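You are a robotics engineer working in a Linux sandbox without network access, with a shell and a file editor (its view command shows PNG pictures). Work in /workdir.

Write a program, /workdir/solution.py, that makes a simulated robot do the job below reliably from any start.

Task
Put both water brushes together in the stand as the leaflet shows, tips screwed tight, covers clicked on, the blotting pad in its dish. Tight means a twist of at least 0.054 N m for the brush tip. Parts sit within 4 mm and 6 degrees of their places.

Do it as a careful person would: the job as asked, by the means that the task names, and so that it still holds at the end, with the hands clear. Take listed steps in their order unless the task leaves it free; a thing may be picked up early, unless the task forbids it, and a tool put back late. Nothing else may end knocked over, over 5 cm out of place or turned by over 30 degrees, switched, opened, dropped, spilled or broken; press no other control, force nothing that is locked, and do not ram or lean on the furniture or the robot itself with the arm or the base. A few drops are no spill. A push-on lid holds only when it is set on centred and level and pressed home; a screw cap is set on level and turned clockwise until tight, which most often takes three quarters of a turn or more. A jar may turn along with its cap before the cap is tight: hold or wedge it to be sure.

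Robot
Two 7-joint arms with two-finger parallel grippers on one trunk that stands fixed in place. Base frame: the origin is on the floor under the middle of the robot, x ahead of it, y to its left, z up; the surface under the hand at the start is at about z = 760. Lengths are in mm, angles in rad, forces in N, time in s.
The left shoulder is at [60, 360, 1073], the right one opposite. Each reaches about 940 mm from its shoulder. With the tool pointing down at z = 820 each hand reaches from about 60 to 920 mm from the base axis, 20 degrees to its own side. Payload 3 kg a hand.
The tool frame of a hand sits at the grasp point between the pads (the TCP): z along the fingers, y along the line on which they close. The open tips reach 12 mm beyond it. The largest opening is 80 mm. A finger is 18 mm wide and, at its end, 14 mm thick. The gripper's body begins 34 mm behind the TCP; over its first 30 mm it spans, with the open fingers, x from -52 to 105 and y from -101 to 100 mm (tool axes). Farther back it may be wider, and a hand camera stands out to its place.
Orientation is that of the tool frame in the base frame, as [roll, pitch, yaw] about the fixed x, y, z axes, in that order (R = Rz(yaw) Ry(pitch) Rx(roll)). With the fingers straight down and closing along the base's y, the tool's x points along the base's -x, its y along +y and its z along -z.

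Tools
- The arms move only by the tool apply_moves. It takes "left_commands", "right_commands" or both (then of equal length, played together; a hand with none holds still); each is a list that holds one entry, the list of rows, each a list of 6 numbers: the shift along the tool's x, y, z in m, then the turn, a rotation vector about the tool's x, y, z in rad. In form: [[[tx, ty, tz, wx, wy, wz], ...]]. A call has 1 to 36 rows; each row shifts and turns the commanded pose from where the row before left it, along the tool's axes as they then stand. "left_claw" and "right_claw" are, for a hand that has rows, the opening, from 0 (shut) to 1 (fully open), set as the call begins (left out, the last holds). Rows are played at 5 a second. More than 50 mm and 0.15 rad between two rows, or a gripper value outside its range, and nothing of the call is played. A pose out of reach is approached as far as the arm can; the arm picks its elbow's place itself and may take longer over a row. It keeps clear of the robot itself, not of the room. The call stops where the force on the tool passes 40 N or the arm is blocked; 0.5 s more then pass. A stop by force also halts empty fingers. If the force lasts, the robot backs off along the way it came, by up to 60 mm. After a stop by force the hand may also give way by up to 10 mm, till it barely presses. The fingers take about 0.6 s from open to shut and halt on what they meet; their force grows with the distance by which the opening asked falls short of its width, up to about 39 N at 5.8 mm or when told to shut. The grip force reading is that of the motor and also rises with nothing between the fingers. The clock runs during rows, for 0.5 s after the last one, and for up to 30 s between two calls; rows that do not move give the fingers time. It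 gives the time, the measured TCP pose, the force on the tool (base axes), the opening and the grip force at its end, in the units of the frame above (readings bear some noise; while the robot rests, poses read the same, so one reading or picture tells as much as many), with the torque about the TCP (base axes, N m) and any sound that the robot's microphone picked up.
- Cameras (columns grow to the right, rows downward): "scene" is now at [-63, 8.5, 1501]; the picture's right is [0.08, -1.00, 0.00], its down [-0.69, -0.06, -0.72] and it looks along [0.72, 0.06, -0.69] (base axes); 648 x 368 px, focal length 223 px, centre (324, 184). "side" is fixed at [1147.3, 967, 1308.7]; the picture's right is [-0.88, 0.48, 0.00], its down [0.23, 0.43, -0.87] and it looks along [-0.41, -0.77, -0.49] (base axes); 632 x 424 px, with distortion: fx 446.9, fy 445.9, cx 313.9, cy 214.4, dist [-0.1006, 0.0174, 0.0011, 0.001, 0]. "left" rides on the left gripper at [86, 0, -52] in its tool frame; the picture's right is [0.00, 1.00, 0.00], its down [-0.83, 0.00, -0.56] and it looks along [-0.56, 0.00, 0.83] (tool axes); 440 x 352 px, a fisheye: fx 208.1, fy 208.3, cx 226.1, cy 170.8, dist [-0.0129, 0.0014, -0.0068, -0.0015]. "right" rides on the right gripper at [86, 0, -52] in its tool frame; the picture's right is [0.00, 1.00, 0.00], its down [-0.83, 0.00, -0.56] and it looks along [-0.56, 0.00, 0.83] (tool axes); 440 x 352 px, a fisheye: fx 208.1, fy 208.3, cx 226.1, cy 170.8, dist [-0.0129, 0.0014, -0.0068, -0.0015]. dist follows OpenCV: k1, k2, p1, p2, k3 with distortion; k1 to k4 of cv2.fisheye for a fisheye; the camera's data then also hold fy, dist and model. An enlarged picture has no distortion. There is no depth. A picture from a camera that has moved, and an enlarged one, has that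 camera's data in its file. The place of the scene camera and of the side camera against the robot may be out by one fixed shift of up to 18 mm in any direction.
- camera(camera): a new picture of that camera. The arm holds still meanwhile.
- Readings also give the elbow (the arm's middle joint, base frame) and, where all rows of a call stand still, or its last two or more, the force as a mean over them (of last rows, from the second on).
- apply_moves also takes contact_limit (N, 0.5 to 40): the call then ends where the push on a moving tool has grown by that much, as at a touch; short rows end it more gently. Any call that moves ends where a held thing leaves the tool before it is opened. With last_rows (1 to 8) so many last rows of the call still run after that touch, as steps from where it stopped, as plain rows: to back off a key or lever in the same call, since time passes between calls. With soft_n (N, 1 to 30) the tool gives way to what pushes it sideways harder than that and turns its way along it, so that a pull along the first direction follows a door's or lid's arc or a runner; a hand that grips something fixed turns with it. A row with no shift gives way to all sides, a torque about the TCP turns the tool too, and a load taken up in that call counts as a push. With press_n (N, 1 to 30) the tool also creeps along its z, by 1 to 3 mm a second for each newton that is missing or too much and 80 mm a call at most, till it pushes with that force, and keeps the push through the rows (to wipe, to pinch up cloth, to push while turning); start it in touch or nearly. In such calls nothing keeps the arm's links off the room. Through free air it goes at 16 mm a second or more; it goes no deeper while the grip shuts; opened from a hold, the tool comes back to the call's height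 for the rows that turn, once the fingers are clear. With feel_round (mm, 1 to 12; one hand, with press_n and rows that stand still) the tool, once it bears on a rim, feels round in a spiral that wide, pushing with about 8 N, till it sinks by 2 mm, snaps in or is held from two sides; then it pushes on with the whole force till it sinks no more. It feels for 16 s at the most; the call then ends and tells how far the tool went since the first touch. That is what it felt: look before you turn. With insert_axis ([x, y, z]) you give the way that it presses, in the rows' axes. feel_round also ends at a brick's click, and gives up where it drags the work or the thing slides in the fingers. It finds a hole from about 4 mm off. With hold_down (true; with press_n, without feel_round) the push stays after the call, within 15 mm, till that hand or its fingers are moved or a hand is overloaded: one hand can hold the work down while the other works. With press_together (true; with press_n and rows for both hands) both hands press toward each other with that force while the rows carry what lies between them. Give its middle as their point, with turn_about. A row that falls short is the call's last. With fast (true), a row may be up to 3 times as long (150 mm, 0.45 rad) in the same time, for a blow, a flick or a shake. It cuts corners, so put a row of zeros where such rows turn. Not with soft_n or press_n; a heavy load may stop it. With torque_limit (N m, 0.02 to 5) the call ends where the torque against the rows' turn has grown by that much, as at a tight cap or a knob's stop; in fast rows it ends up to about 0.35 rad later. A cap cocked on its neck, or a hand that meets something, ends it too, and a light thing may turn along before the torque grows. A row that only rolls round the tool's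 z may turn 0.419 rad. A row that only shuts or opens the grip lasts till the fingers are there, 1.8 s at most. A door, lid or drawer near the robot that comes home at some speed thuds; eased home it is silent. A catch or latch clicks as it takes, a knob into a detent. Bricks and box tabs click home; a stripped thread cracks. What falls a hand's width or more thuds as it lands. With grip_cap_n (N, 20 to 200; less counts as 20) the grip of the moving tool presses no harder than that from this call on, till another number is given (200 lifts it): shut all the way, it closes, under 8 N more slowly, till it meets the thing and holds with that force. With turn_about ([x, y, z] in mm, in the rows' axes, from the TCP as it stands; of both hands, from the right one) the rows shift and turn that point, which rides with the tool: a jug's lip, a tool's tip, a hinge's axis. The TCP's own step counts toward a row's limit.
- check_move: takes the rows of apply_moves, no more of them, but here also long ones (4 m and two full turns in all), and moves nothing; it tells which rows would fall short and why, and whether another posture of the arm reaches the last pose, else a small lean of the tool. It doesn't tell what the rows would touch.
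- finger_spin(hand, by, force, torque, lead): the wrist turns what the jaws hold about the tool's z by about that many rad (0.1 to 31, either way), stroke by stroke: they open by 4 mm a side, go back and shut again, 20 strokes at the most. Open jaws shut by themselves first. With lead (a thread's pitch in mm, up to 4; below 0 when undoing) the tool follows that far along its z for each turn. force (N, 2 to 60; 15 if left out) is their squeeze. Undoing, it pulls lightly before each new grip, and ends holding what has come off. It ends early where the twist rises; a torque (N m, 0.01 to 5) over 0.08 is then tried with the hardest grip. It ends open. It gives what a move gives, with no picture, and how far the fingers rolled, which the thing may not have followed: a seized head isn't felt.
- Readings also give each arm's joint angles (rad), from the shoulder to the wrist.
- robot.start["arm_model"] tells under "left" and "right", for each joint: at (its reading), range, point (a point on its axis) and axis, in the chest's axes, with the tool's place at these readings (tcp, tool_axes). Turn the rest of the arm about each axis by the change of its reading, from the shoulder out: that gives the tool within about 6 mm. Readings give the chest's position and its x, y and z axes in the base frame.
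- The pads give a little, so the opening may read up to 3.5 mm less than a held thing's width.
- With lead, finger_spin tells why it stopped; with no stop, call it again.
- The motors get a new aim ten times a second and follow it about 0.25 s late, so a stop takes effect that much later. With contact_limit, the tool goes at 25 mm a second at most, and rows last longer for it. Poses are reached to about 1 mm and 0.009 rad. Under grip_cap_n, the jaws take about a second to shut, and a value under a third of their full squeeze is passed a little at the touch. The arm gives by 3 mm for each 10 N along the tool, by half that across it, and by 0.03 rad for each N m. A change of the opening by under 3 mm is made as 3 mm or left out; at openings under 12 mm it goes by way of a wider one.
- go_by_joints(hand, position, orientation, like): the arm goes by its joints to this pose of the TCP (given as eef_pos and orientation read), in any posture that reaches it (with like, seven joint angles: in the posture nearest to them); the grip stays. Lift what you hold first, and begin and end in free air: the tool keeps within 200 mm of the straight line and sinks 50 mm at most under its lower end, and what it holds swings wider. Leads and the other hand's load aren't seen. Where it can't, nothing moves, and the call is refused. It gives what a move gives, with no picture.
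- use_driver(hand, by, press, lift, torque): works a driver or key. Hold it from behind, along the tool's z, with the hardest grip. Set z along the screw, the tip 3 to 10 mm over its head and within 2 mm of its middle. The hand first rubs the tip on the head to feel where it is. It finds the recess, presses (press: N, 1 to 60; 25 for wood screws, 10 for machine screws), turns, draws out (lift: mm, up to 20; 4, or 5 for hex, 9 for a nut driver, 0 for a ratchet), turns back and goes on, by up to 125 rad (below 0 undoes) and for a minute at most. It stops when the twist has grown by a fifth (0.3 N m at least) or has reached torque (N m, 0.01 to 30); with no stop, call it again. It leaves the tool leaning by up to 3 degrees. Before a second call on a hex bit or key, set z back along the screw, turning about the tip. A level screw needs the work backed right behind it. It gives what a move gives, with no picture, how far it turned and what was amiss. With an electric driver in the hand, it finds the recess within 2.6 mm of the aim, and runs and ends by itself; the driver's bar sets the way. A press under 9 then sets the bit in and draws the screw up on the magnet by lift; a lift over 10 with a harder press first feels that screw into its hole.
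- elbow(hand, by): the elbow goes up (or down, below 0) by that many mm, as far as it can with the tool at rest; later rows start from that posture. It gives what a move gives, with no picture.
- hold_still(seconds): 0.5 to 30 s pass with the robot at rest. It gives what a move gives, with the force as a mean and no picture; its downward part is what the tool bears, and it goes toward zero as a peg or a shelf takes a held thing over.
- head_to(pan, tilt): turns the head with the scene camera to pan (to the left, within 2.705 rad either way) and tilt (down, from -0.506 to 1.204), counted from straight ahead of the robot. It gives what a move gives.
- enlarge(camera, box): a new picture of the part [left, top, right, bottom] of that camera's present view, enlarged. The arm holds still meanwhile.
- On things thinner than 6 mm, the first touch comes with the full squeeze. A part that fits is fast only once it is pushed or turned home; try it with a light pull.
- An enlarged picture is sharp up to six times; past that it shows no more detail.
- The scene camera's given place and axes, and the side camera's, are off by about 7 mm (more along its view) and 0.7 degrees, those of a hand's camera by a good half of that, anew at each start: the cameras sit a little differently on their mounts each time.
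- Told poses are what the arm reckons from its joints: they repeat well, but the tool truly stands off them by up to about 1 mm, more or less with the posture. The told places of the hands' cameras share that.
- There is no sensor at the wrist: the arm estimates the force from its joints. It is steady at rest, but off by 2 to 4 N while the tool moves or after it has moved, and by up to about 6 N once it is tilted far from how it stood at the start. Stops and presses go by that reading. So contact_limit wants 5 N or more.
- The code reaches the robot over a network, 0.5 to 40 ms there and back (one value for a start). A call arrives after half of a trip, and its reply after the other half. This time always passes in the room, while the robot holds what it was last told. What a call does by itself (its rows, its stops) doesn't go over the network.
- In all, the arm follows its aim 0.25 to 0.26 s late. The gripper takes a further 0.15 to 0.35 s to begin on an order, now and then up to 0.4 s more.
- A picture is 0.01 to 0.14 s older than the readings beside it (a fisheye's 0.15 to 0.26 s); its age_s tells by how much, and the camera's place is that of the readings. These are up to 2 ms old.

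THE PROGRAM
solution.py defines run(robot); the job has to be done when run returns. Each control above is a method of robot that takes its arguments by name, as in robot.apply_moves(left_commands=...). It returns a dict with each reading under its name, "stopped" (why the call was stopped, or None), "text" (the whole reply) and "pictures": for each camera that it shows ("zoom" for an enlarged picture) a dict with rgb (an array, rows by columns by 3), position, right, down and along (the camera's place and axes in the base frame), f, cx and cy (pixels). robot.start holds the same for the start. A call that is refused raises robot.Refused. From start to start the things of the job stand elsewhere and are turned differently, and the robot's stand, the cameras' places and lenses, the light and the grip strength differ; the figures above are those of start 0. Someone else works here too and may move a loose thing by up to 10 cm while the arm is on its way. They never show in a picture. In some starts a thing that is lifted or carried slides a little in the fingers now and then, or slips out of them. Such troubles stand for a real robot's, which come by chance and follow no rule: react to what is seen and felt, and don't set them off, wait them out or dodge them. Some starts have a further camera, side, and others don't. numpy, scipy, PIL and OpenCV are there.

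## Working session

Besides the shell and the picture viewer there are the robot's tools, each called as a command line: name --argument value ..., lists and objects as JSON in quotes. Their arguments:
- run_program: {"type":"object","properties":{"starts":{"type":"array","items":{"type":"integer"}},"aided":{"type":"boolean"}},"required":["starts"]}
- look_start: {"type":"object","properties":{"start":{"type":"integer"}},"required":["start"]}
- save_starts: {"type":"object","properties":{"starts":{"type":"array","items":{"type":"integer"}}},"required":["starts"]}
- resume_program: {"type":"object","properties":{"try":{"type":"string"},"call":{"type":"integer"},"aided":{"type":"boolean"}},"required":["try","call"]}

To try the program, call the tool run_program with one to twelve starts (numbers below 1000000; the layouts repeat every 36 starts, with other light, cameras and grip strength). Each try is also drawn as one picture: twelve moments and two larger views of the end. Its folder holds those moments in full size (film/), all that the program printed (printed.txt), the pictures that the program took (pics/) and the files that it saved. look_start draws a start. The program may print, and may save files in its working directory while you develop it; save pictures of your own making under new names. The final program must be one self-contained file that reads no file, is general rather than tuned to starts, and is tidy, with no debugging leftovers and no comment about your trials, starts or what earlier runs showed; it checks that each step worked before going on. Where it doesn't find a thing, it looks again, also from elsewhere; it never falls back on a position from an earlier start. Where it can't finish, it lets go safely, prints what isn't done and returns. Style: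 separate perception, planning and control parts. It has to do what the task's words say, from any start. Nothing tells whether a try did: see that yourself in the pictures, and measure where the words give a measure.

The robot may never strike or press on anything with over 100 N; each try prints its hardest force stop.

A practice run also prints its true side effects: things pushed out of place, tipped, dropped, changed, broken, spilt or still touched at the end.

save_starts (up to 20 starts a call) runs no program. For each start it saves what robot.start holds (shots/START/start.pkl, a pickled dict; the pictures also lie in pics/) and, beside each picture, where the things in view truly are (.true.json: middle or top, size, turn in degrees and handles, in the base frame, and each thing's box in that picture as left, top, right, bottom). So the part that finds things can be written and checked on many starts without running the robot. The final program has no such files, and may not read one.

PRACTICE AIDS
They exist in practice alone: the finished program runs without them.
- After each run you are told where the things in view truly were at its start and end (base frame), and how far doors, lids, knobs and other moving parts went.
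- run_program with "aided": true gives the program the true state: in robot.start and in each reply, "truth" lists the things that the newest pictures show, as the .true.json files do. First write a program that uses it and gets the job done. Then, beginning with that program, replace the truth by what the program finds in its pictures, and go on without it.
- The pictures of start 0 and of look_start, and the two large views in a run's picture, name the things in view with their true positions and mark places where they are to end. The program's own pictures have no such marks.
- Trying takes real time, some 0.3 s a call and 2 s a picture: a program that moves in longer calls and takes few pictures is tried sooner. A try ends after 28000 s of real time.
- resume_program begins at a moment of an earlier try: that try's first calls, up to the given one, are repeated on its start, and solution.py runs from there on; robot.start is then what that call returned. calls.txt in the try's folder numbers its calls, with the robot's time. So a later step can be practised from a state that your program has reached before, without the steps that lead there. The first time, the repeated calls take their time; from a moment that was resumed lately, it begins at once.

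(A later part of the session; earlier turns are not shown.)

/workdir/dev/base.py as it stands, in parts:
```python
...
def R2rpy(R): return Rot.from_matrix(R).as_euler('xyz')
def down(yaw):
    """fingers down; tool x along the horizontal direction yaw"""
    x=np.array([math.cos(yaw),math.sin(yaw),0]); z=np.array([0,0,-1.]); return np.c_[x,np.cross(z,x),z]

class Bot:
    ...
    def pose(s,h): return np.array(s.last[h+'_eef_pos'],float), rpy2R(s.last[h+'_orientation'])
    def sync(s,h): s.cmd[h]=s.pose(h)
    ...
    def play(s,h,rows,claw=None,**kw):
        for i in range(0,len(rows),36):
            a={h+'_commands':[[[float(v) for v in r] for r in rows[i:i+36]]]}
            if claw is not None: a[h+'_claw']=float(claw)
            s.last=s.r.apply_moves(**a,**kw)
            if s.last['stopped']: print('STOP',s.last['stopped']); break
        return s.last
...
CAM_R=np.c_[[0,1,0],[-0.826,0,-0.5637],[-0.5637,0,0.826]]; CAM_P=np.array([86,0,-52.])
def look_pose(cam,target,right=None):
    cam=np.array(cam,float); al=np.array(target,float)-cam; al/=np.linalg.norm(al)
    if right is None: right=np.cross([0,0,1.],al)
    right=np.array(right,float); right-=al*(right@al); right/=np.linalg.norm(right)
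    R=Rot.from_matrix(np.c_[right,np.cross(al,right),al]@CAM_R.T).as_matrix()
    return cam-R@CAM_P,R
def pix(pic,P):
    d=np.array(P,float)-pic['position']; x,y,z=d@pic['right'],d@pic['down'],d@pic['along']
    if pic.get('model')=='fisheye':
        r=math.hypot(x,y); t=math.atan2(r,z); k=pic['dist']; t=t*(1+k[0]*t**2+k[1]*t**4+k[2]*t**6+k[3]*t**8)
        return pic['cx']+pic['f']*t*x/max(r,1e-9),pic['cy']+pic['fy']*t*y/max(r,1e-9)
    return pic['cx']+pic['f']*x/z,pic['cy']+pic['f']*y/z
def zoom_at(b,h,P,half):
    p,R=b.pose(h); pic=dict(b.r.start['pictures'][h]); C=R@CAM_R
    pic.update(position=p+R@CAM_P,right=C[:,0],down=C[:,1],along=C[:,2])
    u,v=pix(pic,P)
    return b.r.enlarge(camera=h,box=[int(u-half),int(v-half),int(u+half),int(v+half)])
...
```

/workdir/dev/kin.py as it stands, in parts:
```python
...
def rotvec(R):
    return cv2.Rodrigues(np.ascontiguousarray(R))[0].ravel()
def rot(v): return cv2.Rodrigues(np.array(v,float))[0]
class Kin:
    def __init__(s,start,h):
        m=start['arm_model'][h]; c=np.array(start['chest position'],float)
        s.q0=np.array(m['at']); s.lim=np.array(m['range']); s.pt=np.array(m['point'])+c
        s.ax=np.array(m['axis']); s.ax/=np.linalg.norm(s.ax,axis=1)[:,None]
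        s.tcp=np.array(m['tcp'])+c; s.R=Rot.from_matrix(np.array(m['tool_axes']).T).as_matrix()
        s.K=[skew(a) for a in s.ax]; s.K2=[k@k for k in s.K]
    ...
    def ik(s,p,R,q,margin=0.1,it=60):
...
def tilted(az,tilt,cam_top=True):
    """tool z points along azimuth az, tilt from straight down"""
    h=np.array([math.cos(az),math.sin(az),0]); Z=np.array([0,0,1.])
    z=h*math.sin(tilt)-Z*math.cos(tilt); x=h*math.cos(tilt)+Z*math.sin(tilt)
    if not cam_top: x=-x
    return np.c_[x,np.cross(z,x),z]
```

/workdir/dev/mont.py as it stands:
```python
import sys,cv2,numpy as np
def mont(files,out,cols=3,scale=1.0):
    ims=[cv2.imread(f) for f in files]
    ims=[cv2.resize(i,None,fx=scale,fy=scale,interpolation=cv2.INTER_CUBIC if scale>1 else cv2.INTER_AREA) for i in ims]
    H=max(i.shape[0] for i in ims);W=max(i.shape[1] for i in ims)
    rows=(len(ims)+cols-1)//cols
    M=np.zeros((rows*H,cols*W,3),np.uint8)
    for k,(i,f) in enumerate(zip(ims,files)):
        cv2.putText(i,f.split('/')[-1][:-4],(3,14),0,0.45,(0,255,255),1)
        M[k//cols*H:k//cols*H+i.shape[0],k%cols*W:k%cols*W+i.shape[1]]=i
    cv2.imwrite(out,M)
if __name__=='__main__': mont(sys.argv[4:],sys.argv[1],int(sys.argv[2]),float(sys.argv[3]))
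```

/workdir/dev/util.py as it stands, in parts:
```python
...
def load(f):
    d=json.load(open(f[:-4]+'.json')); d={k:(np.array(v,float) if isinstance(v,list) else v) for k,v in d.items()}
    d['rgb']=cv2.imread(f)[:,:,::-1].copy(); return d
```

View /workdir/pics/c.png

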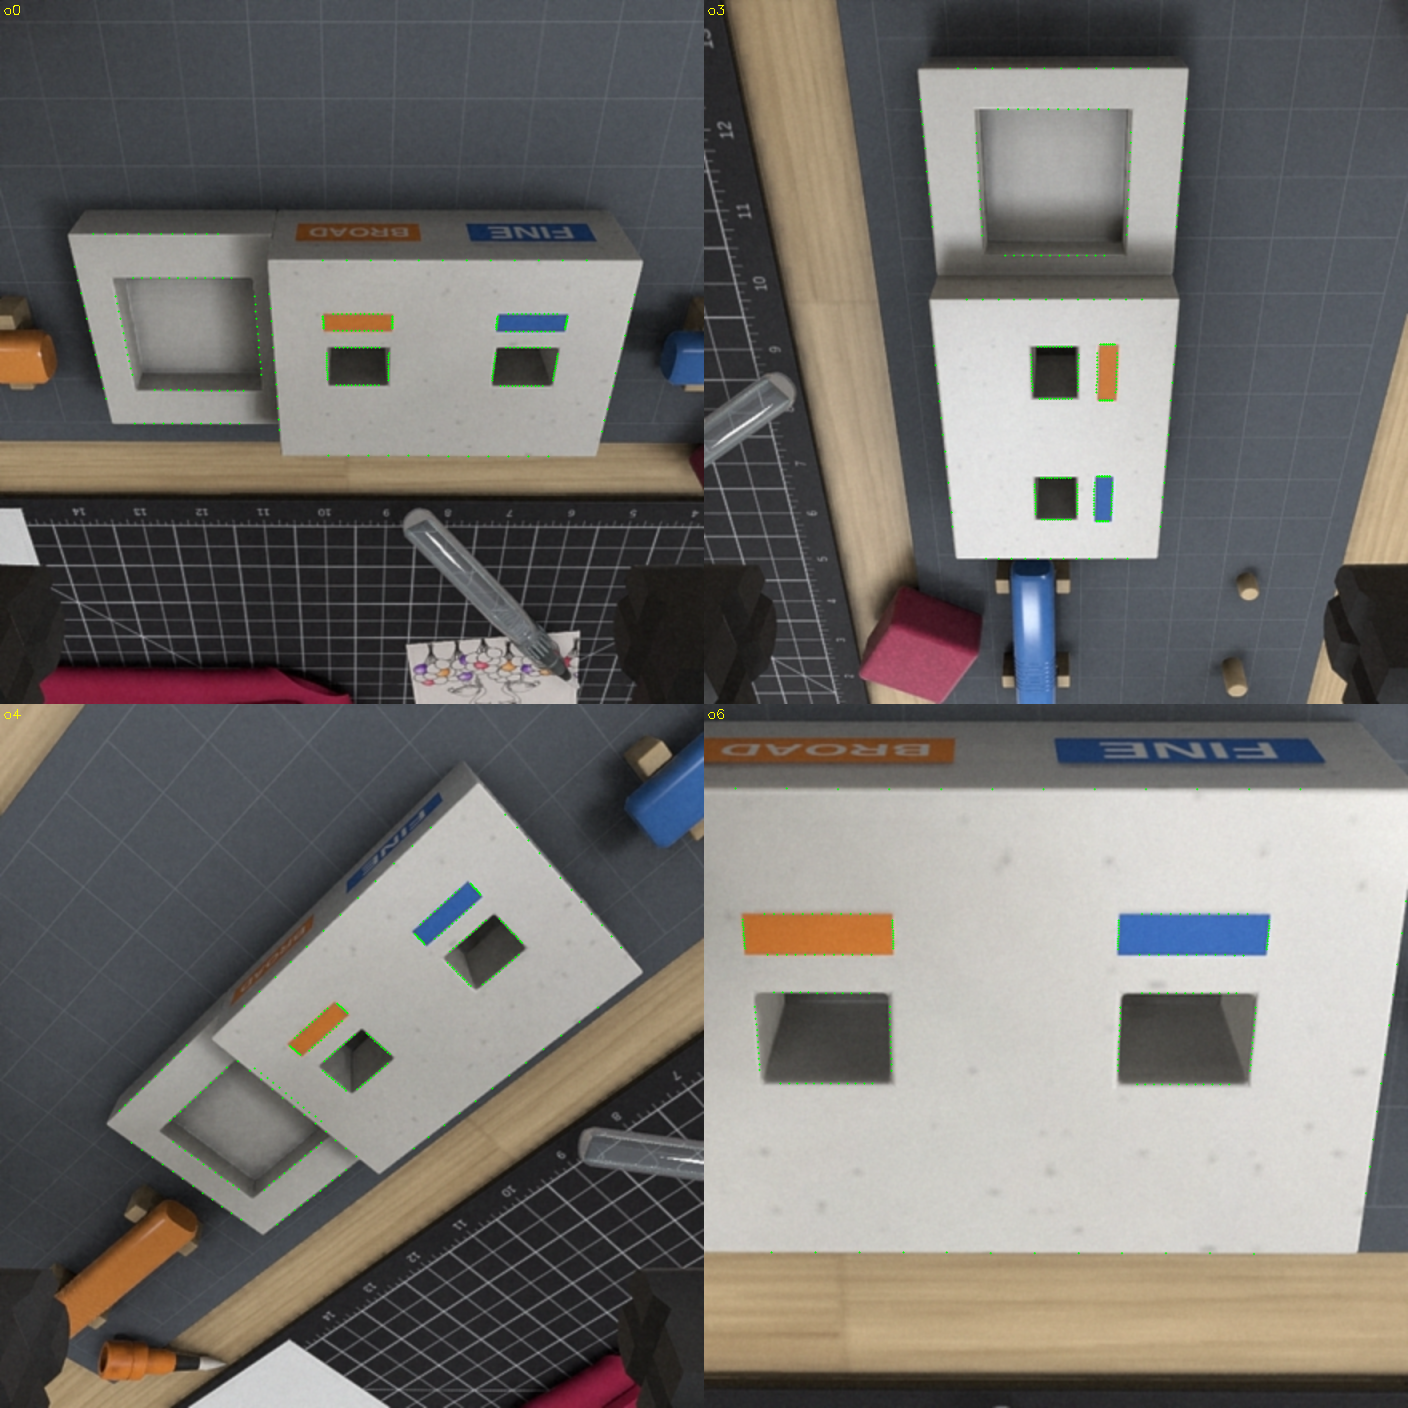

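```bash
cd /workdir; cat > dev/exp.py <<'E'
np.set_printoptions(precision=2,suppress=True,linewidth=200)
Z=np.array([0,0,1.])
class Bot(Bot):
    def __init__(s,robot):
        super().__init__(robot)
        s.K={h:Kin(START0,h) for h in('left','right')}
    def rows(s,h,p,R,step=40,ang=0.13,n=None):
        p0,R0=s.cmd[h]
        rv=rotvec(R0.T@R)
        n=n or max(1,int(math.ceil(max(np.linalg.norm(p-p0)/step,np.linalg.norm(rv)/ang))))
        out=[];Rc=R0
        for i in range(n):
            out.append(list(Rc.T@(p-p0)/n/1000)+list(rv/n)); Rc=Rc@rot(rv/n)
        return out
    def go(s,h,p,R=None,claw=None,step=40,ang=0.13,tag='',**kw):
        if R is None: R=s.cmd[h][1]
        p=np.array(p,float)
        r=s.play(h,s.rows(h,p,R,step,ang)+([] if kw else [[0]*6]*2),claw,**kw)
        s.cmd[h]=(p,R); s.say(h,tag)
        if r['stopped'] or 'press_n' in kw or 'soft_n' in kw: s.sync(h)
        return r
    def say(s,h,tag=''):
        r=s.last; p,R=s.pose(h)
        extra=[l for l in r['text'].split('\n') if not l.startswith(('left_','right_','time','chest','head','left joints','right joints'))]
        print(tag,h[0],'t',r['time'],p,'err',p-s.cmd[h][0],np.degrees(rotvec(R@s.cmd[h][1].T)),'F',r[h+'_wrist_force'],'w',r[h+'_gripper_width'],r[h+'_gripper_force'],extra or '')
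    def grip(s,h,mm,n=6,**kw):
        s.play(h,[[0]*6]*n,mm/80,**kw); s.say(h,'grip')
    def posture(s,h,p,R):
        K=s.K[h]; rng=np.random.default_rng(0); q0=np.array(s.last[h+'_joint angles']); best=None
        for k in range(30):
            q=K.ik(np.array(p,float),R,q0+rng.normal(0,.04*k,7))
            if q is None: continue
            c=np.abs(q-q0)@[1,1,1,1,.5,.5,.3]-6*min(.5,np.minimum(q-K.lim[:,0],K.lim[:,1]-q).min())
            if best is None or c<best[0]: best=(c,q)
        return best[1]
    def jump(s,h,p,R,tag='jump'):
        q=s.posture(h,p,R)
        s.last=s.r.go_by_joints(hand=h,position=[float(v) for v in p],orientation=[float(v) for v in R2rpy(R)],like=[float(v) for v in q])
        s.cmd[h]=(np.array(p,float),R); s.say(h,tag); print('   q',q,np.array(s.last[h+'_joint angles'])-q)
def observe(b,h,T,az,el,dist,size):
    T=np.array(T,float); az=math.radians(az); el=math.radians(el)
    cam=T+dist*np.array([math.cos(az)*math.cos(el),math.sin(az)*math.cos(el),math.sin(el)])
    p,R=look_pose(cam,T,right=[math.sin(az),-math.cos(az),0])
    b.jump(h,p,R,'obs')
def zoom_at(b,h,P,size):
    p,R=b.pose(h); pic=dict(START0['lens'][h]); C=R@CAM_R
    pic.update(position=p+R@CAM_P,right=C[:,0],down=C[:,1],along=C[:,2])
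    u,v=pix(pic,P); half=max(18,208*math.atan(size/2/np.linalg.norm(P-pic['position'])))
    return b.r.enlarge(camera=h,box=[int(u-half),int(v-half),int(u+half),int(v+half)])
def truth(r,*names):
    for t in r['truth']:
        if any(n in t['name'] for n in names): print('  T',{k:v for k,v in t.items() if k not in('box','size')})
E
python3 - <<'E'
import pickle
st=pickle.load(open('/workdir/shots/0/start.pkl','rb'))
d={'arm_model':st['arm_model'],'chest position':st['chest position'],'lens':{h:{k:(list(map(float,v)) if k=='dist' else v) for k,v in st['pictures'][h].items() if k in('f','fy','cx','cy','dist','model')} for h in('left','right')}}
open('/workdir/dev/s0.py','w').write('START0='+repr(d)+'\n')
E
cat > dev/mk.sh <<'E'
cd /workdir; cat dev/base.py dev/kin.py dev/s0.py dev/exp.py - > solution.py
E
bash dev/mk.sh <<'E'
def run(robot):
    b=Bot(robot)
    b.go('right',[600,-300,1000],down(math.pi))
    R=down(math.radians(151))
    b.go('left',[789,183,900],R,claw=56/80)
    b.go('left',[789,183,791],R,step=20)
    b.grip('left',36)
    b.go('left',[789,183,850],R)
    zoom_at(b,'left',np.array([789,183,840.]),80)
    R=down(math.radians(90))
    b.go('left',[730.3,-23.2,830],R)
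    zoom_at(b,'left',np.array([730,-23,810.]),100)
    b.go('left',[730.3,-23.2,790],R,step=5,contact_limit=6)
    b.grip('left',46)
    b.go('left',[730.3,-23.2,850],R)
    truth(zoom_at(b,'left',np.array([730,-23,790.]),100),'pad','stand')
    b.go('left',[650,150,950],down(math.pi))
    # barrel
    th=math.radians(15); a=np.array([0,-1.,0])
    z=-Z*math.cos(th)-a*math.sin(th); x=a*math.cos(th)-Z*math.sin(th); R=np.c_[x,np.cross(z,x),z]
    g=np.array([740,-72.5,780.3])+a*52
    tcp=g-z*3
    b.go('right',tcp+[0,0,70],R,claw=34/80)
    b.go('right',tcp,R,step=15)
    zoom_at(b,'right',tcp,120)
    b.grip('right',0)
    b.go('right',tcp+[0,0,110],R)
    truth(zoom_at(b,'right',tcp+[0,0,110],120),'barrel')
    R2=tilted(0,math.pi/2-th); off=R2@R.T@(np.array([740,-72.5,780.3])-tcp); print('off',off, R2@R.T@a)
    H=np.array([730.2,29.95,800.3])
    b.jump('right',H+[0,-60,50]-off,R2)
    observe(b,'left',H+[0,0,10],100,25,260,100)
    b.go('right',H+[0,0,8]-off,R2)
    truth(zoom_at(b,'right',H+[0,0,30],80),'barrel')
    zoom_at(b,'left',H+[0,0,30],130)
    zoom_at(b,'left',H,50)
    b.go('right',H+[0,0,-20]-off,R2,step=3,contact_limit=6)
    truth(zoom_at(b,'left',H+[0,0,30],130),'barrel','stand')
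E
```

```text
(no output)
```

run_program --starts '[0]' --aided true

```text
start 0: the program crashed; ended at 28 s after 16 calls; force stops 0; side effects: none; picture: runs/007_start0/film.png
truly, at the start (base frame, mm): blotting pad middle [789.0, 183.0, 777.0], turned 61.0 degrees; brush barrel middle [740.0, 180.0, 780.0], turned -180.0 degrees; brush barrel middle [740.0, -120.0, 780.0], turned 0.0 degrees; brush tip middle [646.0, -179.0, 771.0], turned -100.0 degrees; brush cover middle [746.0, 266.0, 770.0], turned 135.0 degrees; brush tip middle [794.0, -154.0, 770.0], turned 19.0 degrees; brush cover middle [620.0, -64.0, 773.0], turned 37.0 degrees; brush stand middle [730.0, 27.0, 783.0], turned -90.0 degrees; project board middle [700.0, 30.0, 770.0], turned -90.0 degrees; blank white card middle [867.0, -166.0, 765.0], its own corners [[825.0, -222.0, 765.0], [907.0, -223.0, 765.0], [909.0, -110.0, 765.0], [827.0, -109.0, 765.0]], 100% lying open; sponge middle [880.0, -325.0, 776.0]; water brush middle [864.0, 81.0, 772.0], turned 146.0 degrees; water brush leaflet middle [668.0, 528.0, 893.0], turned -89.0 degrees; terry cloth middle [994.0, -68.0, 772.0], its own corners [[1006.0, 27.0, 768.0], [979.0, -119.0, 768.0], [981.0, -202.0, 772.0], [955.0, 9.0, 781.0]], 52% lying open; ink mixing dish middle [1005.0, -285.0, 773.0], turned -90.0 degrees; brush head middle [920.0, 122.0, 772.0], turned 150.0 degrees
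truly, at the end (base frame, mm): blotting pad middle [730.0, -24.0, 785.0], turned 0.0 degrees; brush barrel middle [740.0, 179.0, 780.0], turned -180.0 degrees; brush barrel middle [740.0, -120.0, 780.0], turned 0.0 degrees; brush tip middle [646.0, -179.0, 771.0], turned -100.0 degrees; brush cover middle [746.0, 266.0, 770.0], turned 135.0 degrees; brush tip middle [794.0, -154.0, 770.0], turned 19.0 degrees; brush cover middle [620.0, -64.0, 773.0], turned 37.0 degrees; blank white card middle [867.0, -166.0, 765.0], its own corners [[825.0, -222.0, 765.0], [907.0, -223.0, 765.0], [909.0, -110.0, 765.0], [827.0, -109.0, 765.0]], 100% lying open; project board middle [700.0, 30.0, 770.0], turned -90.0 degrees; brush stand middle [730.0, 26.0, 783.0], turned -90.0 degrees; water brush middle [864.0, 81.0, 772.0], turned 146.0 degrees; sponge middle [880.0, -325.0, 776.0]; terry cloth middle [994.0, -68.0, 772.0], its own corners [[1006.0, 27.0, 768.0], [979.0, -119.0, 768.0], [981.0, -202.0, 772.0], [955.0, 9.0, 781.0]], 52% lying open; brush head middle [920.0, 122.0, 772.0], turned 150.0 degrees; glass craft mat middle [1000.0, 29.0, 762.0], turned -90.0 degrees; pen cap middle [896.0, 200.0, 771.0], turned -103.0 degrees
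0 
 l t 4.7 [788.6 183.1 900.2] err [-0.4  0.1  0.2] [-0.08  0.04 -0.08] F [1.0, -0.4, -1.2] w 56.1 0.0 
 l t 6.8 [788.9 182.9 790.9] err [-0.1 -0.1 -0.1] [-0.08  0.04 -0.08] F [0.4, -1.1, -1.5] w 56.1 0.1 
grip l t 8.9 [788.8 183.  790.8] err [-0.2  0.  -0.2] [-0.08  0.04 -0.08] F [0.4, -1.1, -1.5] w 39.4 22.9 
 l t 10.3 [789.2 183.2 849.6] err [ 0.2  0.2 -0.4] [-0.08  0.04 -0.08] F [0.0, -0.8, -1.4] w 39.4 23.1 
 l t 13.1 [729.9 -23.8 829.8] err [-0.4 -0.6 -0.2] [-0.    0.09  0.18] F [1.1, 1.9, -0.9] w 39.4 22.9 
STOP stopped in row 8 (left hand): the force on the tool changed by as much as was asked; the commanded pose now lies on the row's line, as far along as the tool got
 l t 15.3 [729.7 -23.4 798.8] err [-0.6 -0.2  8.8] [-0.    0.09  0.18] F [0.0, -0.1, 0.8] w 39.4 23.2 ["stopped in row 8 (left hand): the force on the tool changed by as much as was asked; the commanded pose now lies on the row's line, as far along as the tool got"]
grip l t 17.4 [729.7 -23.4 798.8] err [0. 0. 0.] [0. 0. 0.] F [0.2, -0.2, 0.4] w 46.2 0.0 
 l t 18.8 [730.3 -22.9 850.4] err [0.  0.3 0.4] [-0.11 -0.09 -0.27] F [-1.9, 0.9, -0.4] w 46.2 0.0 
  T {'name': 'blotting pad', 'centre': [730.0, -24.0, 785.0], 'yaw': 0.0, 'tilt': 0, 'foot_top_z': [774.0, 796.0]}
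  T {'name': 'brush stand', 'centre': [730.0, 26.0, 783.0], 'yaw': -90.0, 'tilt': 0, 'foot_top_z': [766.0, 800.0]}
 l t 22.4 [650.4 150.7 949.9] err [ 0.4  0.7 -0.1] [-0.09  0.11 -0.21] F [0.3, -2.1, -1.3] w 46.2 0.1 
 r t 25.9 [ 740.1 -125.6  853.1] err [ 0.1  -0.32 -0.1 ] [ 0.18 -0.09 -0.04] F [0.5, 0.1, 0.6] w 34.5 0.0 
 r t 27.8 [ 740.4 -125.4  783. ] err [ 0.4  -0.12 -0.2 ] [ 0.18 -0.09 -0.09] F [-1.2, -0.5, 3.2] w 34.5 0.1 
Traceback (most recent call last):
  File "solution.py", line 175, in run
    zoom_at(b,'right',tcp,120)
    ~~~~~~~^^^^^^^^^^^^^^^^^^^
  File "solution.py", line 147, in zoom_at
    return b.r.enlarge(camera=h,box=[int(u-half),int(v-half),int(u+half),int(v+half)])
           ~~~~~~~~~~~^^^^^^^^^^^^^^^^^^^^^^^^^^^^^^^^^^^^^^^^^^^^^^^^^^^^^^^^^^^^^^^^
Refused: 372 is not a number from 0 to 352
```

```bash
cd /workdir; python3 - <<'E'
s=open('dev/exp.py').read()
s=s.replace("box=[int(u-half),int(v-half),int(u+half),int(v+half)]","box=[max(0,int(u-half)),max(0,int(v-half)),min(440,int(u+half)),min(352,int(v+half))]")
open('dev/exp.py','w').write(s)
E
cat runs/007_start0/calls.txt | tail -4
bash dev/mk.sh <<'E'
def run(robot):
    b=Bot(robot)
    th=math.radians(15); a=np.array([0,-1.,0])
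    z=-Z*math.cos(th)-a*math.sin(th); x=a*math.cos(th)-Z*math.sin(th); R=np.c_[x,np.cross(z,x),z]
    g=np.array([740,-72.5,780.3])+a*52
    tcp=g-z*3
    b.cmd['right']=(tcp,R)
    zoom_at(b,'right',tcp,80)
    b.grip('right',0)
    b.go('right',tcp+[0,0,110],R)
    truth(zoom_at(b,'right',tcp+[0,0,110],80),'barrel')
    R2=tilted(0,math.pi/2-th); off=R2@R.T@(np.array([740,-72.5,780.3])-tcp); print('off',off, R2@R.T@a)
    H=np.array([730.2,29.95,800.3])
    b.jump('right',H+[0,-60,50]-off,R2)
    observe(b,'left',H+[0,0,10],100,25,260,100)
    b.go('right',H+[0,0,8]-off,R2)
    truth(zoom_at(b,'right',H+[0,0,30],80),'barrel')
    zoom_at(b,'left',H+[0,0,30],130)
    zoom_at(b,'left',H,50)
    b.go('right',H+[0,0,-20]-off,R2,step=3,contact_limit=6)
    truth(zoom_at(b,'left',H+[0,0,30],130),'barrel','stand')
E
```

```text
12 18.8 s enlarge
13 22.4 s apply_moves
14 25.9 s apply_moves
15 27.8 s apply_moves
```

resume_program --try "007_start0" --call 15 --aided true

```text
start 0: the program ran to its end; ended at 43 s after 12 calls; force stops 0; side effects: wb orange is still touched; picture: runs/008_start0/film.png
truly, at the start (base frame, mm): blotting pad middle [789.0, 183.0, 777.0], turned 61.0 degrees; brush barrel middle [740.0, 180.0, 780.0], turned -180.0 degrees; brush barrel middle [740.0, -120.0, 780.0], turned 0.0 degrees; brush tip middle [646.0, -179.0, 771.0], turned -100.0 degrees; brush cover middle [746.0, 266.0, 770.0], turned 135.0 degrees; brush tip middle [794.0, -154.0, 770.0], turned 19.0 degrees; brush cover middle [620.0, -64.0, 773.0], turned 37.0 degrees; brush stand middle [730.0, 27.0, 783.0], turned -90.0 degrees; project board middle [700.0, 30.0, 770.0], turned -90.0 degrees; blank white card middle [867.0, -166.0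, 765.0], its own corners [[825.0, -222.0, 765.0], [907.0, -223.0, 765.0], [909.0, -110.0, 765.0], [827.0, -109.0, 765.0]], 100% lying open; sponge middle [880.0, -325.0, 776.0]; water brush middle [864.0, 81.0, 772.0], turned 146.0 degrees; water brush leaflet middle [668.0, 528.0, 893.0], turned -89.0 degrees; terry cloth middle [994.0, -68.0, 772.0], its own corners [[1006.0, 27.0, 768.0], [979.0, -119.0, 768.0], [981.0, -202.0, 772.0], [955.0, 9.0, 781.0]], 52% lying open; ink mixing dish middle [1005.0, -285.0, 773.0], turned -90.0 degrees; brush head middle [920.0, 122.0, 772.0], turned 150.0 degrees
truly, at the end (base frame, mm): blotting pad middle [730.0, -24.0, 785.0], turned 0.0 degrees; brush barrel middle [740.0, 179.0, 780.0], turned -180.0 degrees; brush barrel middle [730.0, 30.0, 826.0], turned 90.0 degrees; brush tip middle [646.0, -179.0, 771.0], turned -100.0 degrees; brush cover middle [746.0, 266.0, 770.0], turned 135.0 degrees; brush tip middle [794.0, -154.0, 770.0], turned 19.0 degrees; brush cover middle [620.0, -64.0, 773.0], turned 37.0 degrees; brush stand middle [730.0, 26.0, 783.0], turned -90.0 degrees; project board middle [700.0, 30.0, 770.0], turned -90.0 degrees; water brush middle [864.0, 81.0, 772.0], turned 146.0 degrees; brush head middle [920.0, 122.0, 772.0], turned 150.0 degrees; pen cap middle [896.0, 200.0, 771.0], turned -103.0 degrees; pen cap middle [886.0, 246.0, 771.0], turned -105.0 degrees; blank white card middle [867.0, -166.0, 765.0], its own corners [[825.0, -222.0, 765.0], [907.0, -223.0, 765.0], [909.0, -110.0, 765.0], [827.0, -109.0, 765.0]], 100% lying open; pen cap middle [906.0, 211.0, 771.0], turned 74.0 degrees; pen cap middle [910.0, 225.0, 771.0], turned -95.0 degrees
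grip r t 30.0 [ 740.2 -125.6  782.9] err [ 0.2  -0.32 -0.3 ] [ 0.18 -0.09 -0.15] F [-1.2, -0.4, 3.2] w 16.3 38.8 
 r t 31.5 [ 739.7 -125.3  893.3] err [-0.3  -0.02  0.1 ] [ 0.18 -0.09 -0.15] F [-0.9, -0.3, 1.3] w 16.3 38.8 
  T {'name': 'brush barrel', 'centre': [740.0, 179.0, 780.0], 'yaw': -180.0, 'tilt': 90, 'foot_top_z': [774.0, 787.0]}
  T {'name': 'brush barrel', 'centre': [740.0, -119.0, 890.0], 'yaw': 0.0, 'tilt': 90, 'foot_top_z': [884.0, 897.0]}
off [  2.9    0.   -52.78] [-0.  0.  1.]
jump r t 35.6 [727.5 -29.7 902.7] err [ 0.2   0.35 -0.38] [-0.07  0.23 -0.14] F [-0.4, 2.6, 0.8] w 16.3 38.7 
   q [ 0.25  0.68  0.32  1.82 -2.41  0.86 -0.61] [ 0.04 -0.01 -0.05 -0.01  0.02 -0.02  0.01]
obs l t 39.2 [706.9 163.1 919.6] err [0.17 0.06 0.24] [-0.11  0.16 -0.01] F [-1.1, 0.6, -1.8] w 46.2 0.1 
   q [ 0.18  0.5   0.05  1.84  0.74  0.73 -1.73] [ 0.  0. -0. -0.  0.  0. -0.]
 r t 40.5 [726.5  29.6 860.8] err [-0.8  -0.35 -0.28] [-0.02 -0.    0.03] F [-0.6, 2.6, 0.6] w 16.3 39.4 
  T {'name': 'brush barrel', 'centre': [740.0, 179.0, 780.0], 'yaw': -180.0, 'tilt': 90, 'foot_top_z': [774.0, 787.0]}
  T {'name': 'brush barrel', 'centre': [730.0, 30.0, 854.0], 'yaw': 90.0, 'tilt': 0, 'foot_top_z': [806.0, 901.0]}
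 r t 43.2 [727.   30.2 832.8] err [-0.3   0.25 -0.28] [-0.05 -0.   -0.03] F [0.9, 1.9, 3.8] w 16.3 38.8 
  T {'name': 'brush barrel', 'centre': [740.0, 179.0, 780.0], 'yaw': -180.0, 'tilt': 90, 'foot_top_z': [774.0, 787.0]}
  T {'name': 'brush barrel', 'centre': [730.0, 30.0, 826.0], 'yaw': 90.0, 'tilt': 0, 'foot_top_z': [778.0, 873.0]}
  T {'name': 'brush stand', 'centre': [730.0, 26.0, 783.0], 'yaw': -90.0, 'tilt': 0, 'foot_top_z': [766.0, 800.0]}
```

```bash
cd /workdir; ls runs/008_start0/pics/ | tr '\n' ' '; cat runs/008_start0/calls.txt | tail -3; python3 dev/mont.py pics/c.png 3 1 runs/008_start0/pics/*zoom.png
```

```text
021_zoom.json 021_zoom.png 025_zoom.json 025_zoom.png 030_zoom.json 030_zoom.png 031_zoom.json 031_zoom.png 032_zoom.json 032_zoom.png 034_zoom.json 034_zoom.png 25 40.6 s enlarge
26 43.2 s apply_moves
27 43.2 s enlarge
```

View /workdir/pics/c.png

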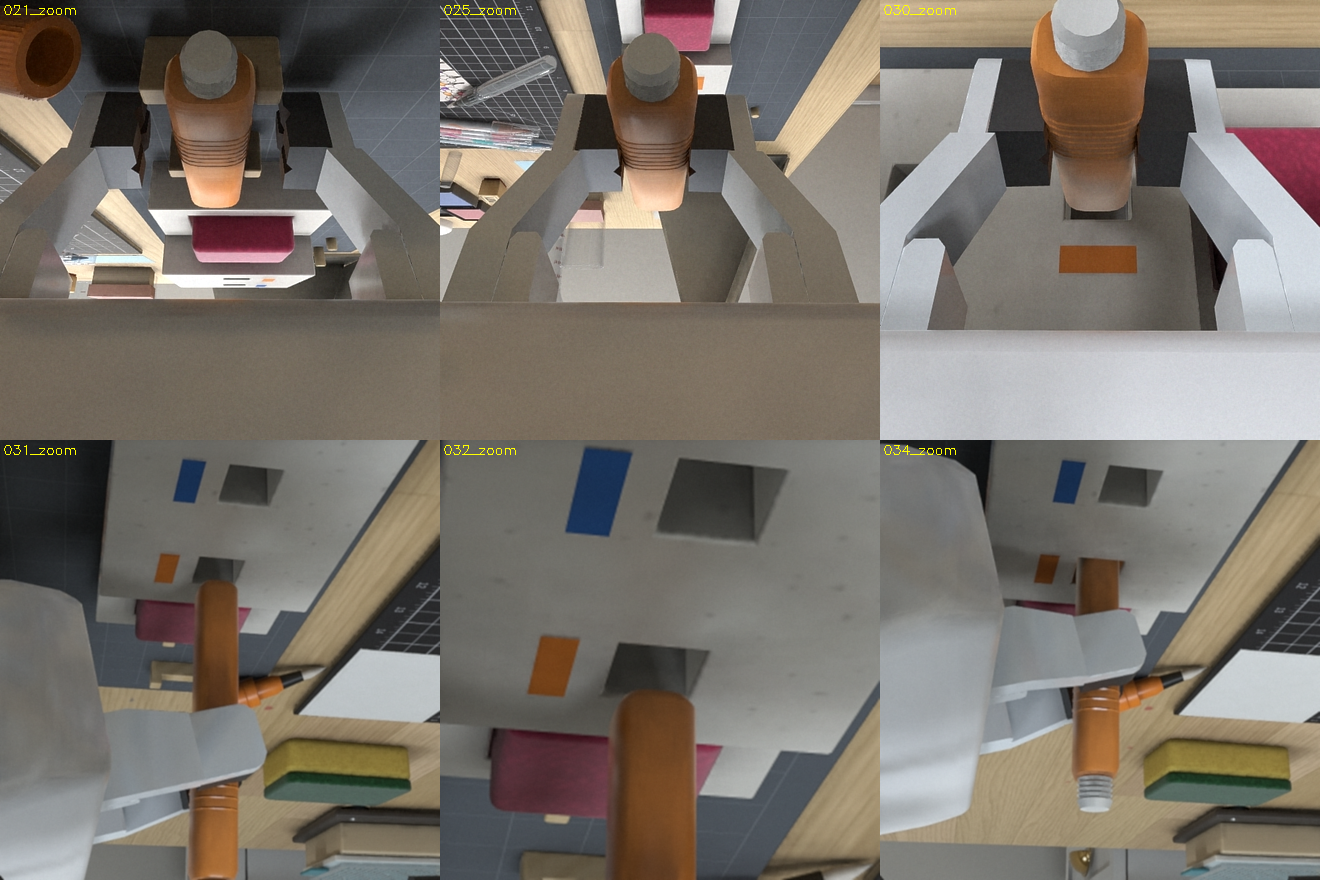

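```bash
cd /workdir; cat >> dev/exp.py <<'E'
def grasp_R(a,th,cam_up):
    ah=np.array([a[0],a[1],0]); ah/=np.linalg.norm(ah)
    z=-Z*math.cos(th)-ah*math.sin(th); x=ah*math.cos(th)-Z*math.sin(th)
    if cam_up: x=-x
    return np.c_[x,np.cross(z,x),z]
def axis(yaw,tilt):
    y,t=math.radians(yaw),math.radians(tilt); return np.array([math.cos(y)*math.sin(t),math.sin(y)*math.sin(t),math.cos(t)])
E
bash dev/mk.sh <<'E'
def run(robot):
    b=Bot(robot)
    H=np.array([730.2,29.95,800.3])
    p,R=b.pose('right')
    b.go('right',p+[0,0,-12],R,step=2,contact_limit=8)
    truth(zoom_at(b,'left',H+[0,0,30],130),'barrel')
    b.grip('right',30)
    p,R=b.pose('right')
    b.go('right',p-R[:,2]*50+[0,0,20])
    truth(zoom_at(b,'left',H+[0,0,30],130),'barrel')
    a=axis(19,107); base=np.array([794,-154,770.])-28.5*a
    R=grasp_R(a,math.radians(10),False); tcp=base+a*11; tcp[2]=778.5
    b.jump('right',tcp+[0,0,110],R)
    b.go('right',tcp+[0,0,30],R,claw=28/80)
    b.go('right',tcp,R,step=5,contact_limit=8)
    zoom_at(b,'right',tcp,60)
    b.grip('right',0)
    b.go('right',tcp+[0,0,120],R)
    truth(zoom_at(b,'right',tcp+[0,0,120],70),'tip')
    al=R.T@a; tilt=math.acos(-al[2]); print('tilt',math.degrees(tilt))
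    R2=tilted(math.radians(10),tilt); off=R2@R.T@(base-tcp); print('off',off,R2@al)
    N=H+[0,0,-28+95]
    b.jump('right',N+[-40,-50,30]-off,R2)
    observe(b,'left',N,70,20,230,100)
    b.go('right',N+[0,0,8]-off,R2)
    truth(zoom_at(b,'right',N+[0,0,15],60),'barrel','tip')
    zoom_at(b,'left',N+[0,0,20],100)
    zoom_at(b,'left',N,40)
E
```

```text
(no output)
```

resume_program --try "008_start0" --call 26 --aided true

```text
start 0: the program ran to its end; ended at 68 s after 18 calls; force stops 0; side effects: wb orange tip is still touched; picture: runs/009_start0/film.png
truly, at the start (base frame, mm): blotting pad middle [789.0, 183.0, 777.0], turned 61.0 degrees; brush barrel middle [740.0, 180.0, 780.0], turned -180.0 degrees; brush barrel middle [740.0, -120.0, 780.0], turned 0.0 degrees; brush tip middle [646.0, -179.0, 771.0], turned -100.0 degrees; brush cover middle [746.0, 266.0, 770.0], turned 135.0 degrees; brush tip middle [794.0, -154.0, 770.0], turned 19.0 degrees; brush cover middle [620.0, -64.0, 773.0], turned 37.0 degrees; brush stand middle [730.0, 27.0, 783.0], turned -90.0 degrees; project board middle [700.0, 30.0, 770.0], turned -90.0 degrees; blank white card middle [867.0, -166.0, 765.0], its own corners [[825.0, -222.0, 765.0], [907.0, -223.0, 765.0], [909.0, -110.0, 765.0], [827.0, -109.0, 765.0]], 100% lying open; sponge middle [880.0, -325.0, 776.0]; water brush middle [864.0, 81.0, 772.0], turned 146.0 degrees; water brush leaflet middle [668.0, 528.0, 893.0], turned -89.0 degrees; terry cloth middle [994.0, -68.0, 772.0], its own corners [[1006.0, 27.0, 768.0], [979.0, -119.0, 768.0], [981.0, -202.0, 772.0], [955.0, 9.0, 781.0]], 52% lying open; ink mixing dish middle [1005.0, -285.0, 773.0], turned -90.0 degrees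; brush head middle [920.0, 122.0, 772.0], turned 150.0 degrees
truly, at the end (base frame, mm): blotting pad middle [731.0, -24.0, 785.0], turned 0.0 degrees; brush barrel middle [740.0, 179.0, 780.0], turned -180.0 degrees; brush barrel middle [730.0, 30.0, 821.0], turned 90.0 degrees; brush tip middle [646.0, -179.0, 771.0], turned -100.0 degrees; brush cover middle [746.0, 266.0, 770.0], turned 135.0 degrees; brush tip middle [729.0, 30.0, 904.0], turned -171.0 degrees; brush cover middle [620.0, -64.0, 773.0], turned 38.0 degrees; brush stand middle [730.0, 26.0, 783.0], turned -90.0 degrees; project board middle [700.0, 30.0, 770.0], turned -90.0 degrees; water brush middle [864.0, 81.0, 772.0], turned 146.0 degrees; pen cap middle [896.0, 200.0, 771.0], turned -103.0 degrees; brush head middle [920.0, 122.0, 772.0], turned 150.0 degrees; pen cap middle [886.0, 246.0, 771.0], turned -105.0 degrees; pen cap middle [903.0, 254.0, 771.0], turned 72.0 degrees; melon brush pen middle [949.0, 186.0, 770.0], turned -103.0 degrees; blank white card middle [867.0, -166.0, 765.0], its own corners [[825.0, -222.0, 765.0], [907.0, -223.0, 765.0], [909.0, -110.0, 765.0], [827.0, -109.0, 765.0]], 100% lying open
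0, 180.0, 780.0], 'yaw': -180.0, 'tilt': 90, 'foot_top_z': [774.0, 787.0]}
  T {'name': 'brush barrel', 'centre': [730.0, 30.0, 821.0], 'yaw': 90.0, 'tilt': 0, 'foot_top_z': [774.0, 869.0]}
grip r t 47.3 [727.1  30.  827.3] err [0. 0. 0.] [-0.   -0.   -0.11] F [-0.4, 3.7, 3.5] w 30.1 0.0 
 r t 48.6 [678.8  29.4 860.2] err [-0.   -0.73 -0.04] [ 0.03  0.   -0.  ] F [1.0, 3.6, 1.7] w 30.1 0.2 
  T {'name': 'brush barrel', 'centre': [740.0, 180.0, 780.0], 'yaw': -180.0, 'tilt': 90, 'foot_top_z': [774.0, 787.0]}
  T {'name': 'brush barrel', 'centre': [730.0, 30.0, 821.0], 'yaw': 90.0, 'tilt': 0, 'foot_top_z': [774.0, 869.0]}
jump r t 52.9 [ 778.2 -159.9  888.9] err [ 0.02 -0.45  0.4 ] [ 0.    0.09 -0.21] F [-1.5, -0.9, 0.4] w 30.1 0.0 
   q [ 0.08  1.01  0.35  0.98 -0.31  1.37 -3.08] [-0.  0.  0. -0. -0.  0.  0.]
 r t 54.2 [ 777.8 -159.7  808.1] err [-0.38 -0.25 -0.4 ] [ 0.    0.09 -0.21] F [-1.9, 1.4, 2.5] w 27.3 0.0 
 r t 56.0 [ 777.9 -159.7  779.5] err [-0.28 -0.25  1.  ] [ 0.    0.09 -0.21] F [-1.3, -0.1, 6.4] w 27.3 0.3 
grip r t 58.1 [ 778.  -159.3  779.5] err [-0.18  0.15  1.  ] [ 0.    0.09 -0.21] F [-1.0, 0.6, 5.7] w 15.0 39.2 
 r t 59.7 [ 778.9 -159.4  899.2] err [0.72 0.05 0.7 ] [ 0.    0.09 -0.21] F [-3.4, 0.1, 0.0] w 14.7 39.2 
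  T {'name': 'brush tip', 'centre': [646.0, -179.0, 771.0], 'yaw': -100.0, 'tilt': 103, 'foot_top_z': [756.0, 787.0]}
  T {'name': 'brush tip', 'centre': [796.0, -154.0, 890.0], 'yaw': 22.0, 'tilt': 107, 'foot_top_z': [873.0, 906.0]}
tilt 97.0
off [  3.19   0.56 -10.01] [ 0. -0.  1.]
jump r t 65.2 [686.7 -20.4 906.8] err [-0.31  0.21 -0.51] [-0.06 -0.05  0.11] F [1.1, 2.6, 3.9] w 14.7 38.9 
   q [ 1.09  0.74 -0.5   1.99 -2.54  1.12  0.02] [-0.  0. -0. -0. -0.  0.  0.]
obs l t 67.0 [769.9 139.2 954.2] err [0.04 0.3  0.3 ] [ 0.23 -0.01  0.08] F [-1.3, 1.0, -2.4] w 46.2 0.1 
   q [ 0.13  0.84  0.04  1.16  0.6   1.33 -1.96] [-0.01 -0.    0.02  0.   -0.01 -0.01  0.01]
 r t 68.4 [726.7  29.4 885.6] err [-0.31  0.01  0.29] [-0.04  0.02  0.  ] F [-0.7, 2.0, 1.0] w 14.7 39.3 
  T {'name': 'brush barrel', 'centre': [740.0, 179.0, 780.0], 'yaw': -180.0, 'tilt': 90, 'foot_top_z': [774.0, 787.0]}
  T {'name': 'brush barrel', 'centre': [730.0, 30.0, 821.0], 'yaw': 90.0, 'tilt': 0, 'foot_top_z': [774.0, 869.0]}
  T {'name': 'brush tip', 'centre': [646.0, -179.0, 771.0], 'yaw': -100.0, 'tilt': 103, 'foot_top_z': [756.0, 787.0]}
  T {'name': 'brush tip', 'centre': [729.0, 30.0, 904.0], 'yaw': -171.0, 'tilt': 4, 'foot_top_z': [875.0, 933.0]}
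```

```bash
cd /workdir; head -c 900 runs/009_start0/printed.txt; cat runs/009_start0/calls.txt | tail -1; python3 dev/mont.py pics/c.png 4 1 runs/009_start0/pics/*zoom.png
```

```text
STOP stopped in row 6 (right hand): the force on the tool changed by as much as was asked; the commanded pose now lies on the row's line, as far along as the tool got
 r t 45.1 [727.1  30.  827.3] err [-0.3  0.   6.5] [0.   0.   0.11] F [-0.4, 3.9, 3.6] w 16.3 38.8 ["stopped in row 6 (right hand): the force on the tool changed by as much as was asked; the commanded pose now lies on the row's line, as far along as the tool got"]
  T {'name': 'brush barrel', 'centre': [740.0, 180.0, 780.0], 'yaw': -180.0, 'tilt': 90, 'foot_top_z': [774.0, 787.0]}
  T {'name': 'brush barrel', 'centre': [730.0, 30.0, 821.0], 'yaw': 90.0, 'tilt': 0, 'foot_top_z': [774.0, 869.0]}
grip r t 47.3 [727.1  30.  827.3] err [0. 0. 0.] [-0.   -0.   -0.11] F [-0.4, 3.7, 3.5] w 30.1 0.0 
 r t 48.6 [678.8  29.4 860.2] err [-0.   -0.73 -0.04] [ 0.03  0.   -0.  ] F [1.0, 3.6, 1.7] w 30.1 0.2 
  T {'name': 'brush barrel', '44 68.5 s enlarge
```

View /workdir/pics/c.png

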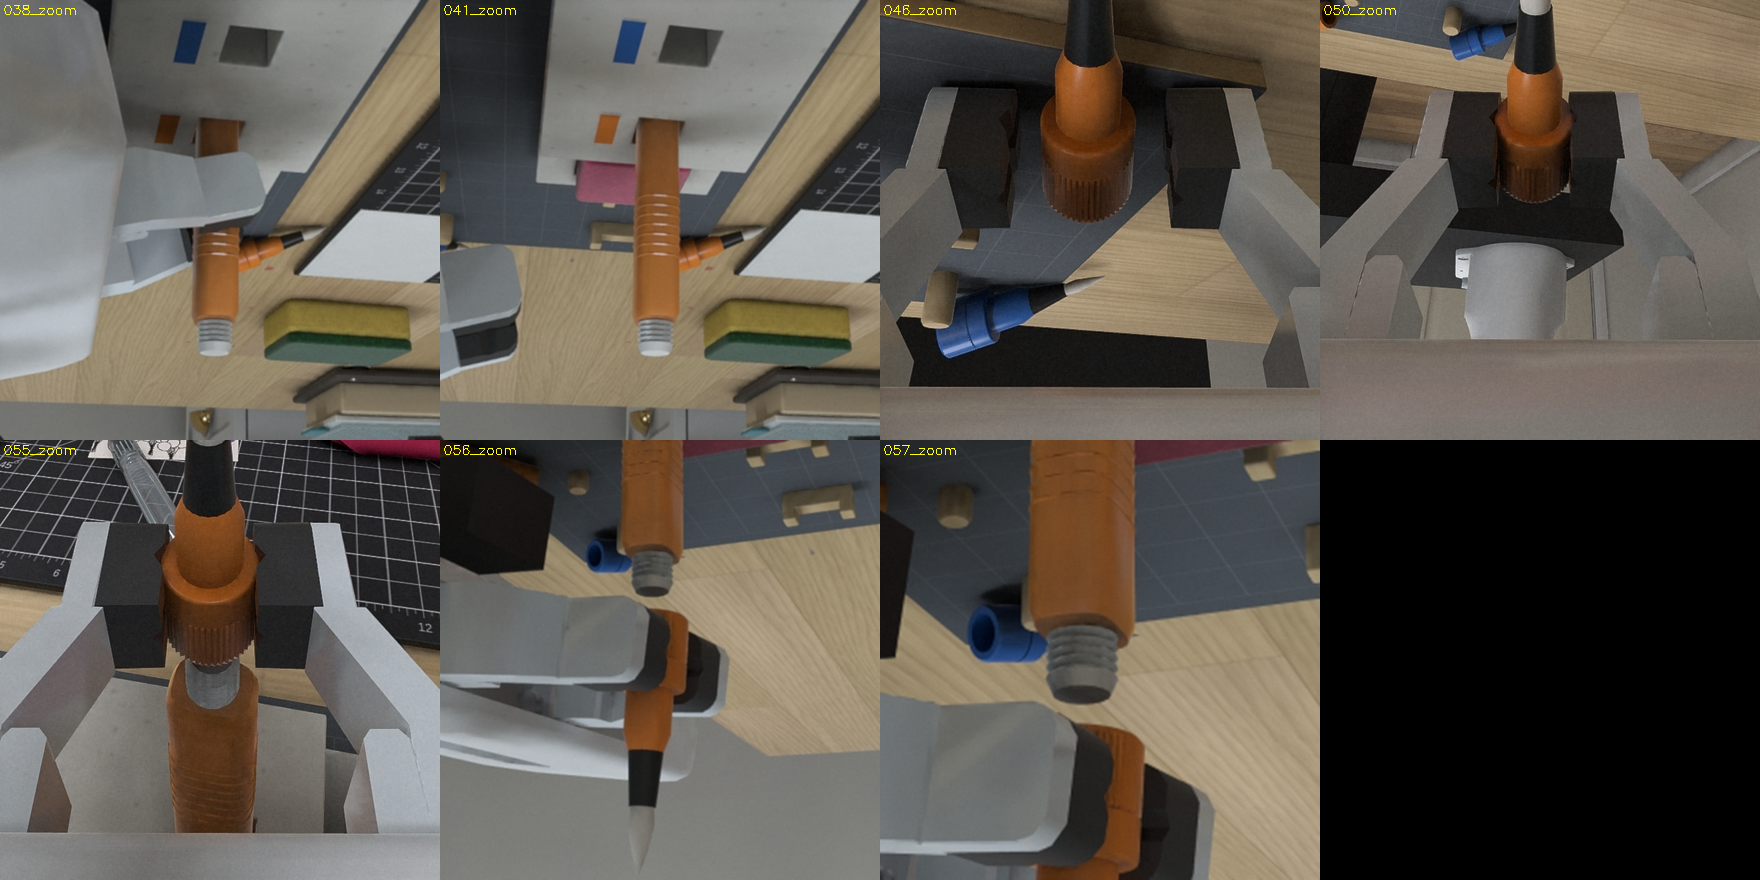

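```bash
cd /workdir; sed -i "s/if any(n in t\['name'\] for n in names): print('  T',{k:v for k,v in t.items() if k not in('box','size')})/if any(n in t['name'] for n in names) and (t['centre'][2]>781 or 'all' in names): print('  T',*[v for k,v in t.items() if k not in('box','size')])/; s/if not l.startswith(('left_',/if not l.startswith(('stopped in','left_',/" dev/exp.py; sed -i "s/print('STOP',s.last\['stopped'\])/print('STOP',s.last['stopped'][:70])/" dev/base.py
bash dev/mk.sh <<'E'
def run(robot):
    b=Bot(robot)
    H=np.array([730.2,29.95,800.3]); N=H+[0,0,68.7]
    p,R=b.pose('right')
    b.go('right',p+[0,0,-20],R,step=2,contact_limit=6)
    truth(zoom_at(b,'left',N+[0,0,15],90),'barrel','tip')
    b.grip('right',28)
    truth(zoom_at(b,'left',N+[0,0,15],90),'barrel','tip')
    p,R=b.pose('right')
    b.go('right',p-R[:,2]*60+[0,0,20])
    truth(zoom_at(b,'left',N+[0,0,15],90),'barrel','tip')
    R=down(math.radians(180))
    b.jump('right',N+[0,-20,110],R)
    b.go('right',N+[0,0,70],R)
    b.go('right',N+[0,0,15],R,step=3,contact_limit=6)
    truth(zoom_at(b,'left',N+[0,0,25],90),'barrel','tip')
    zoom_at(b,'right',N+[0,0,15],60)
E
```

```text
(no output)
```

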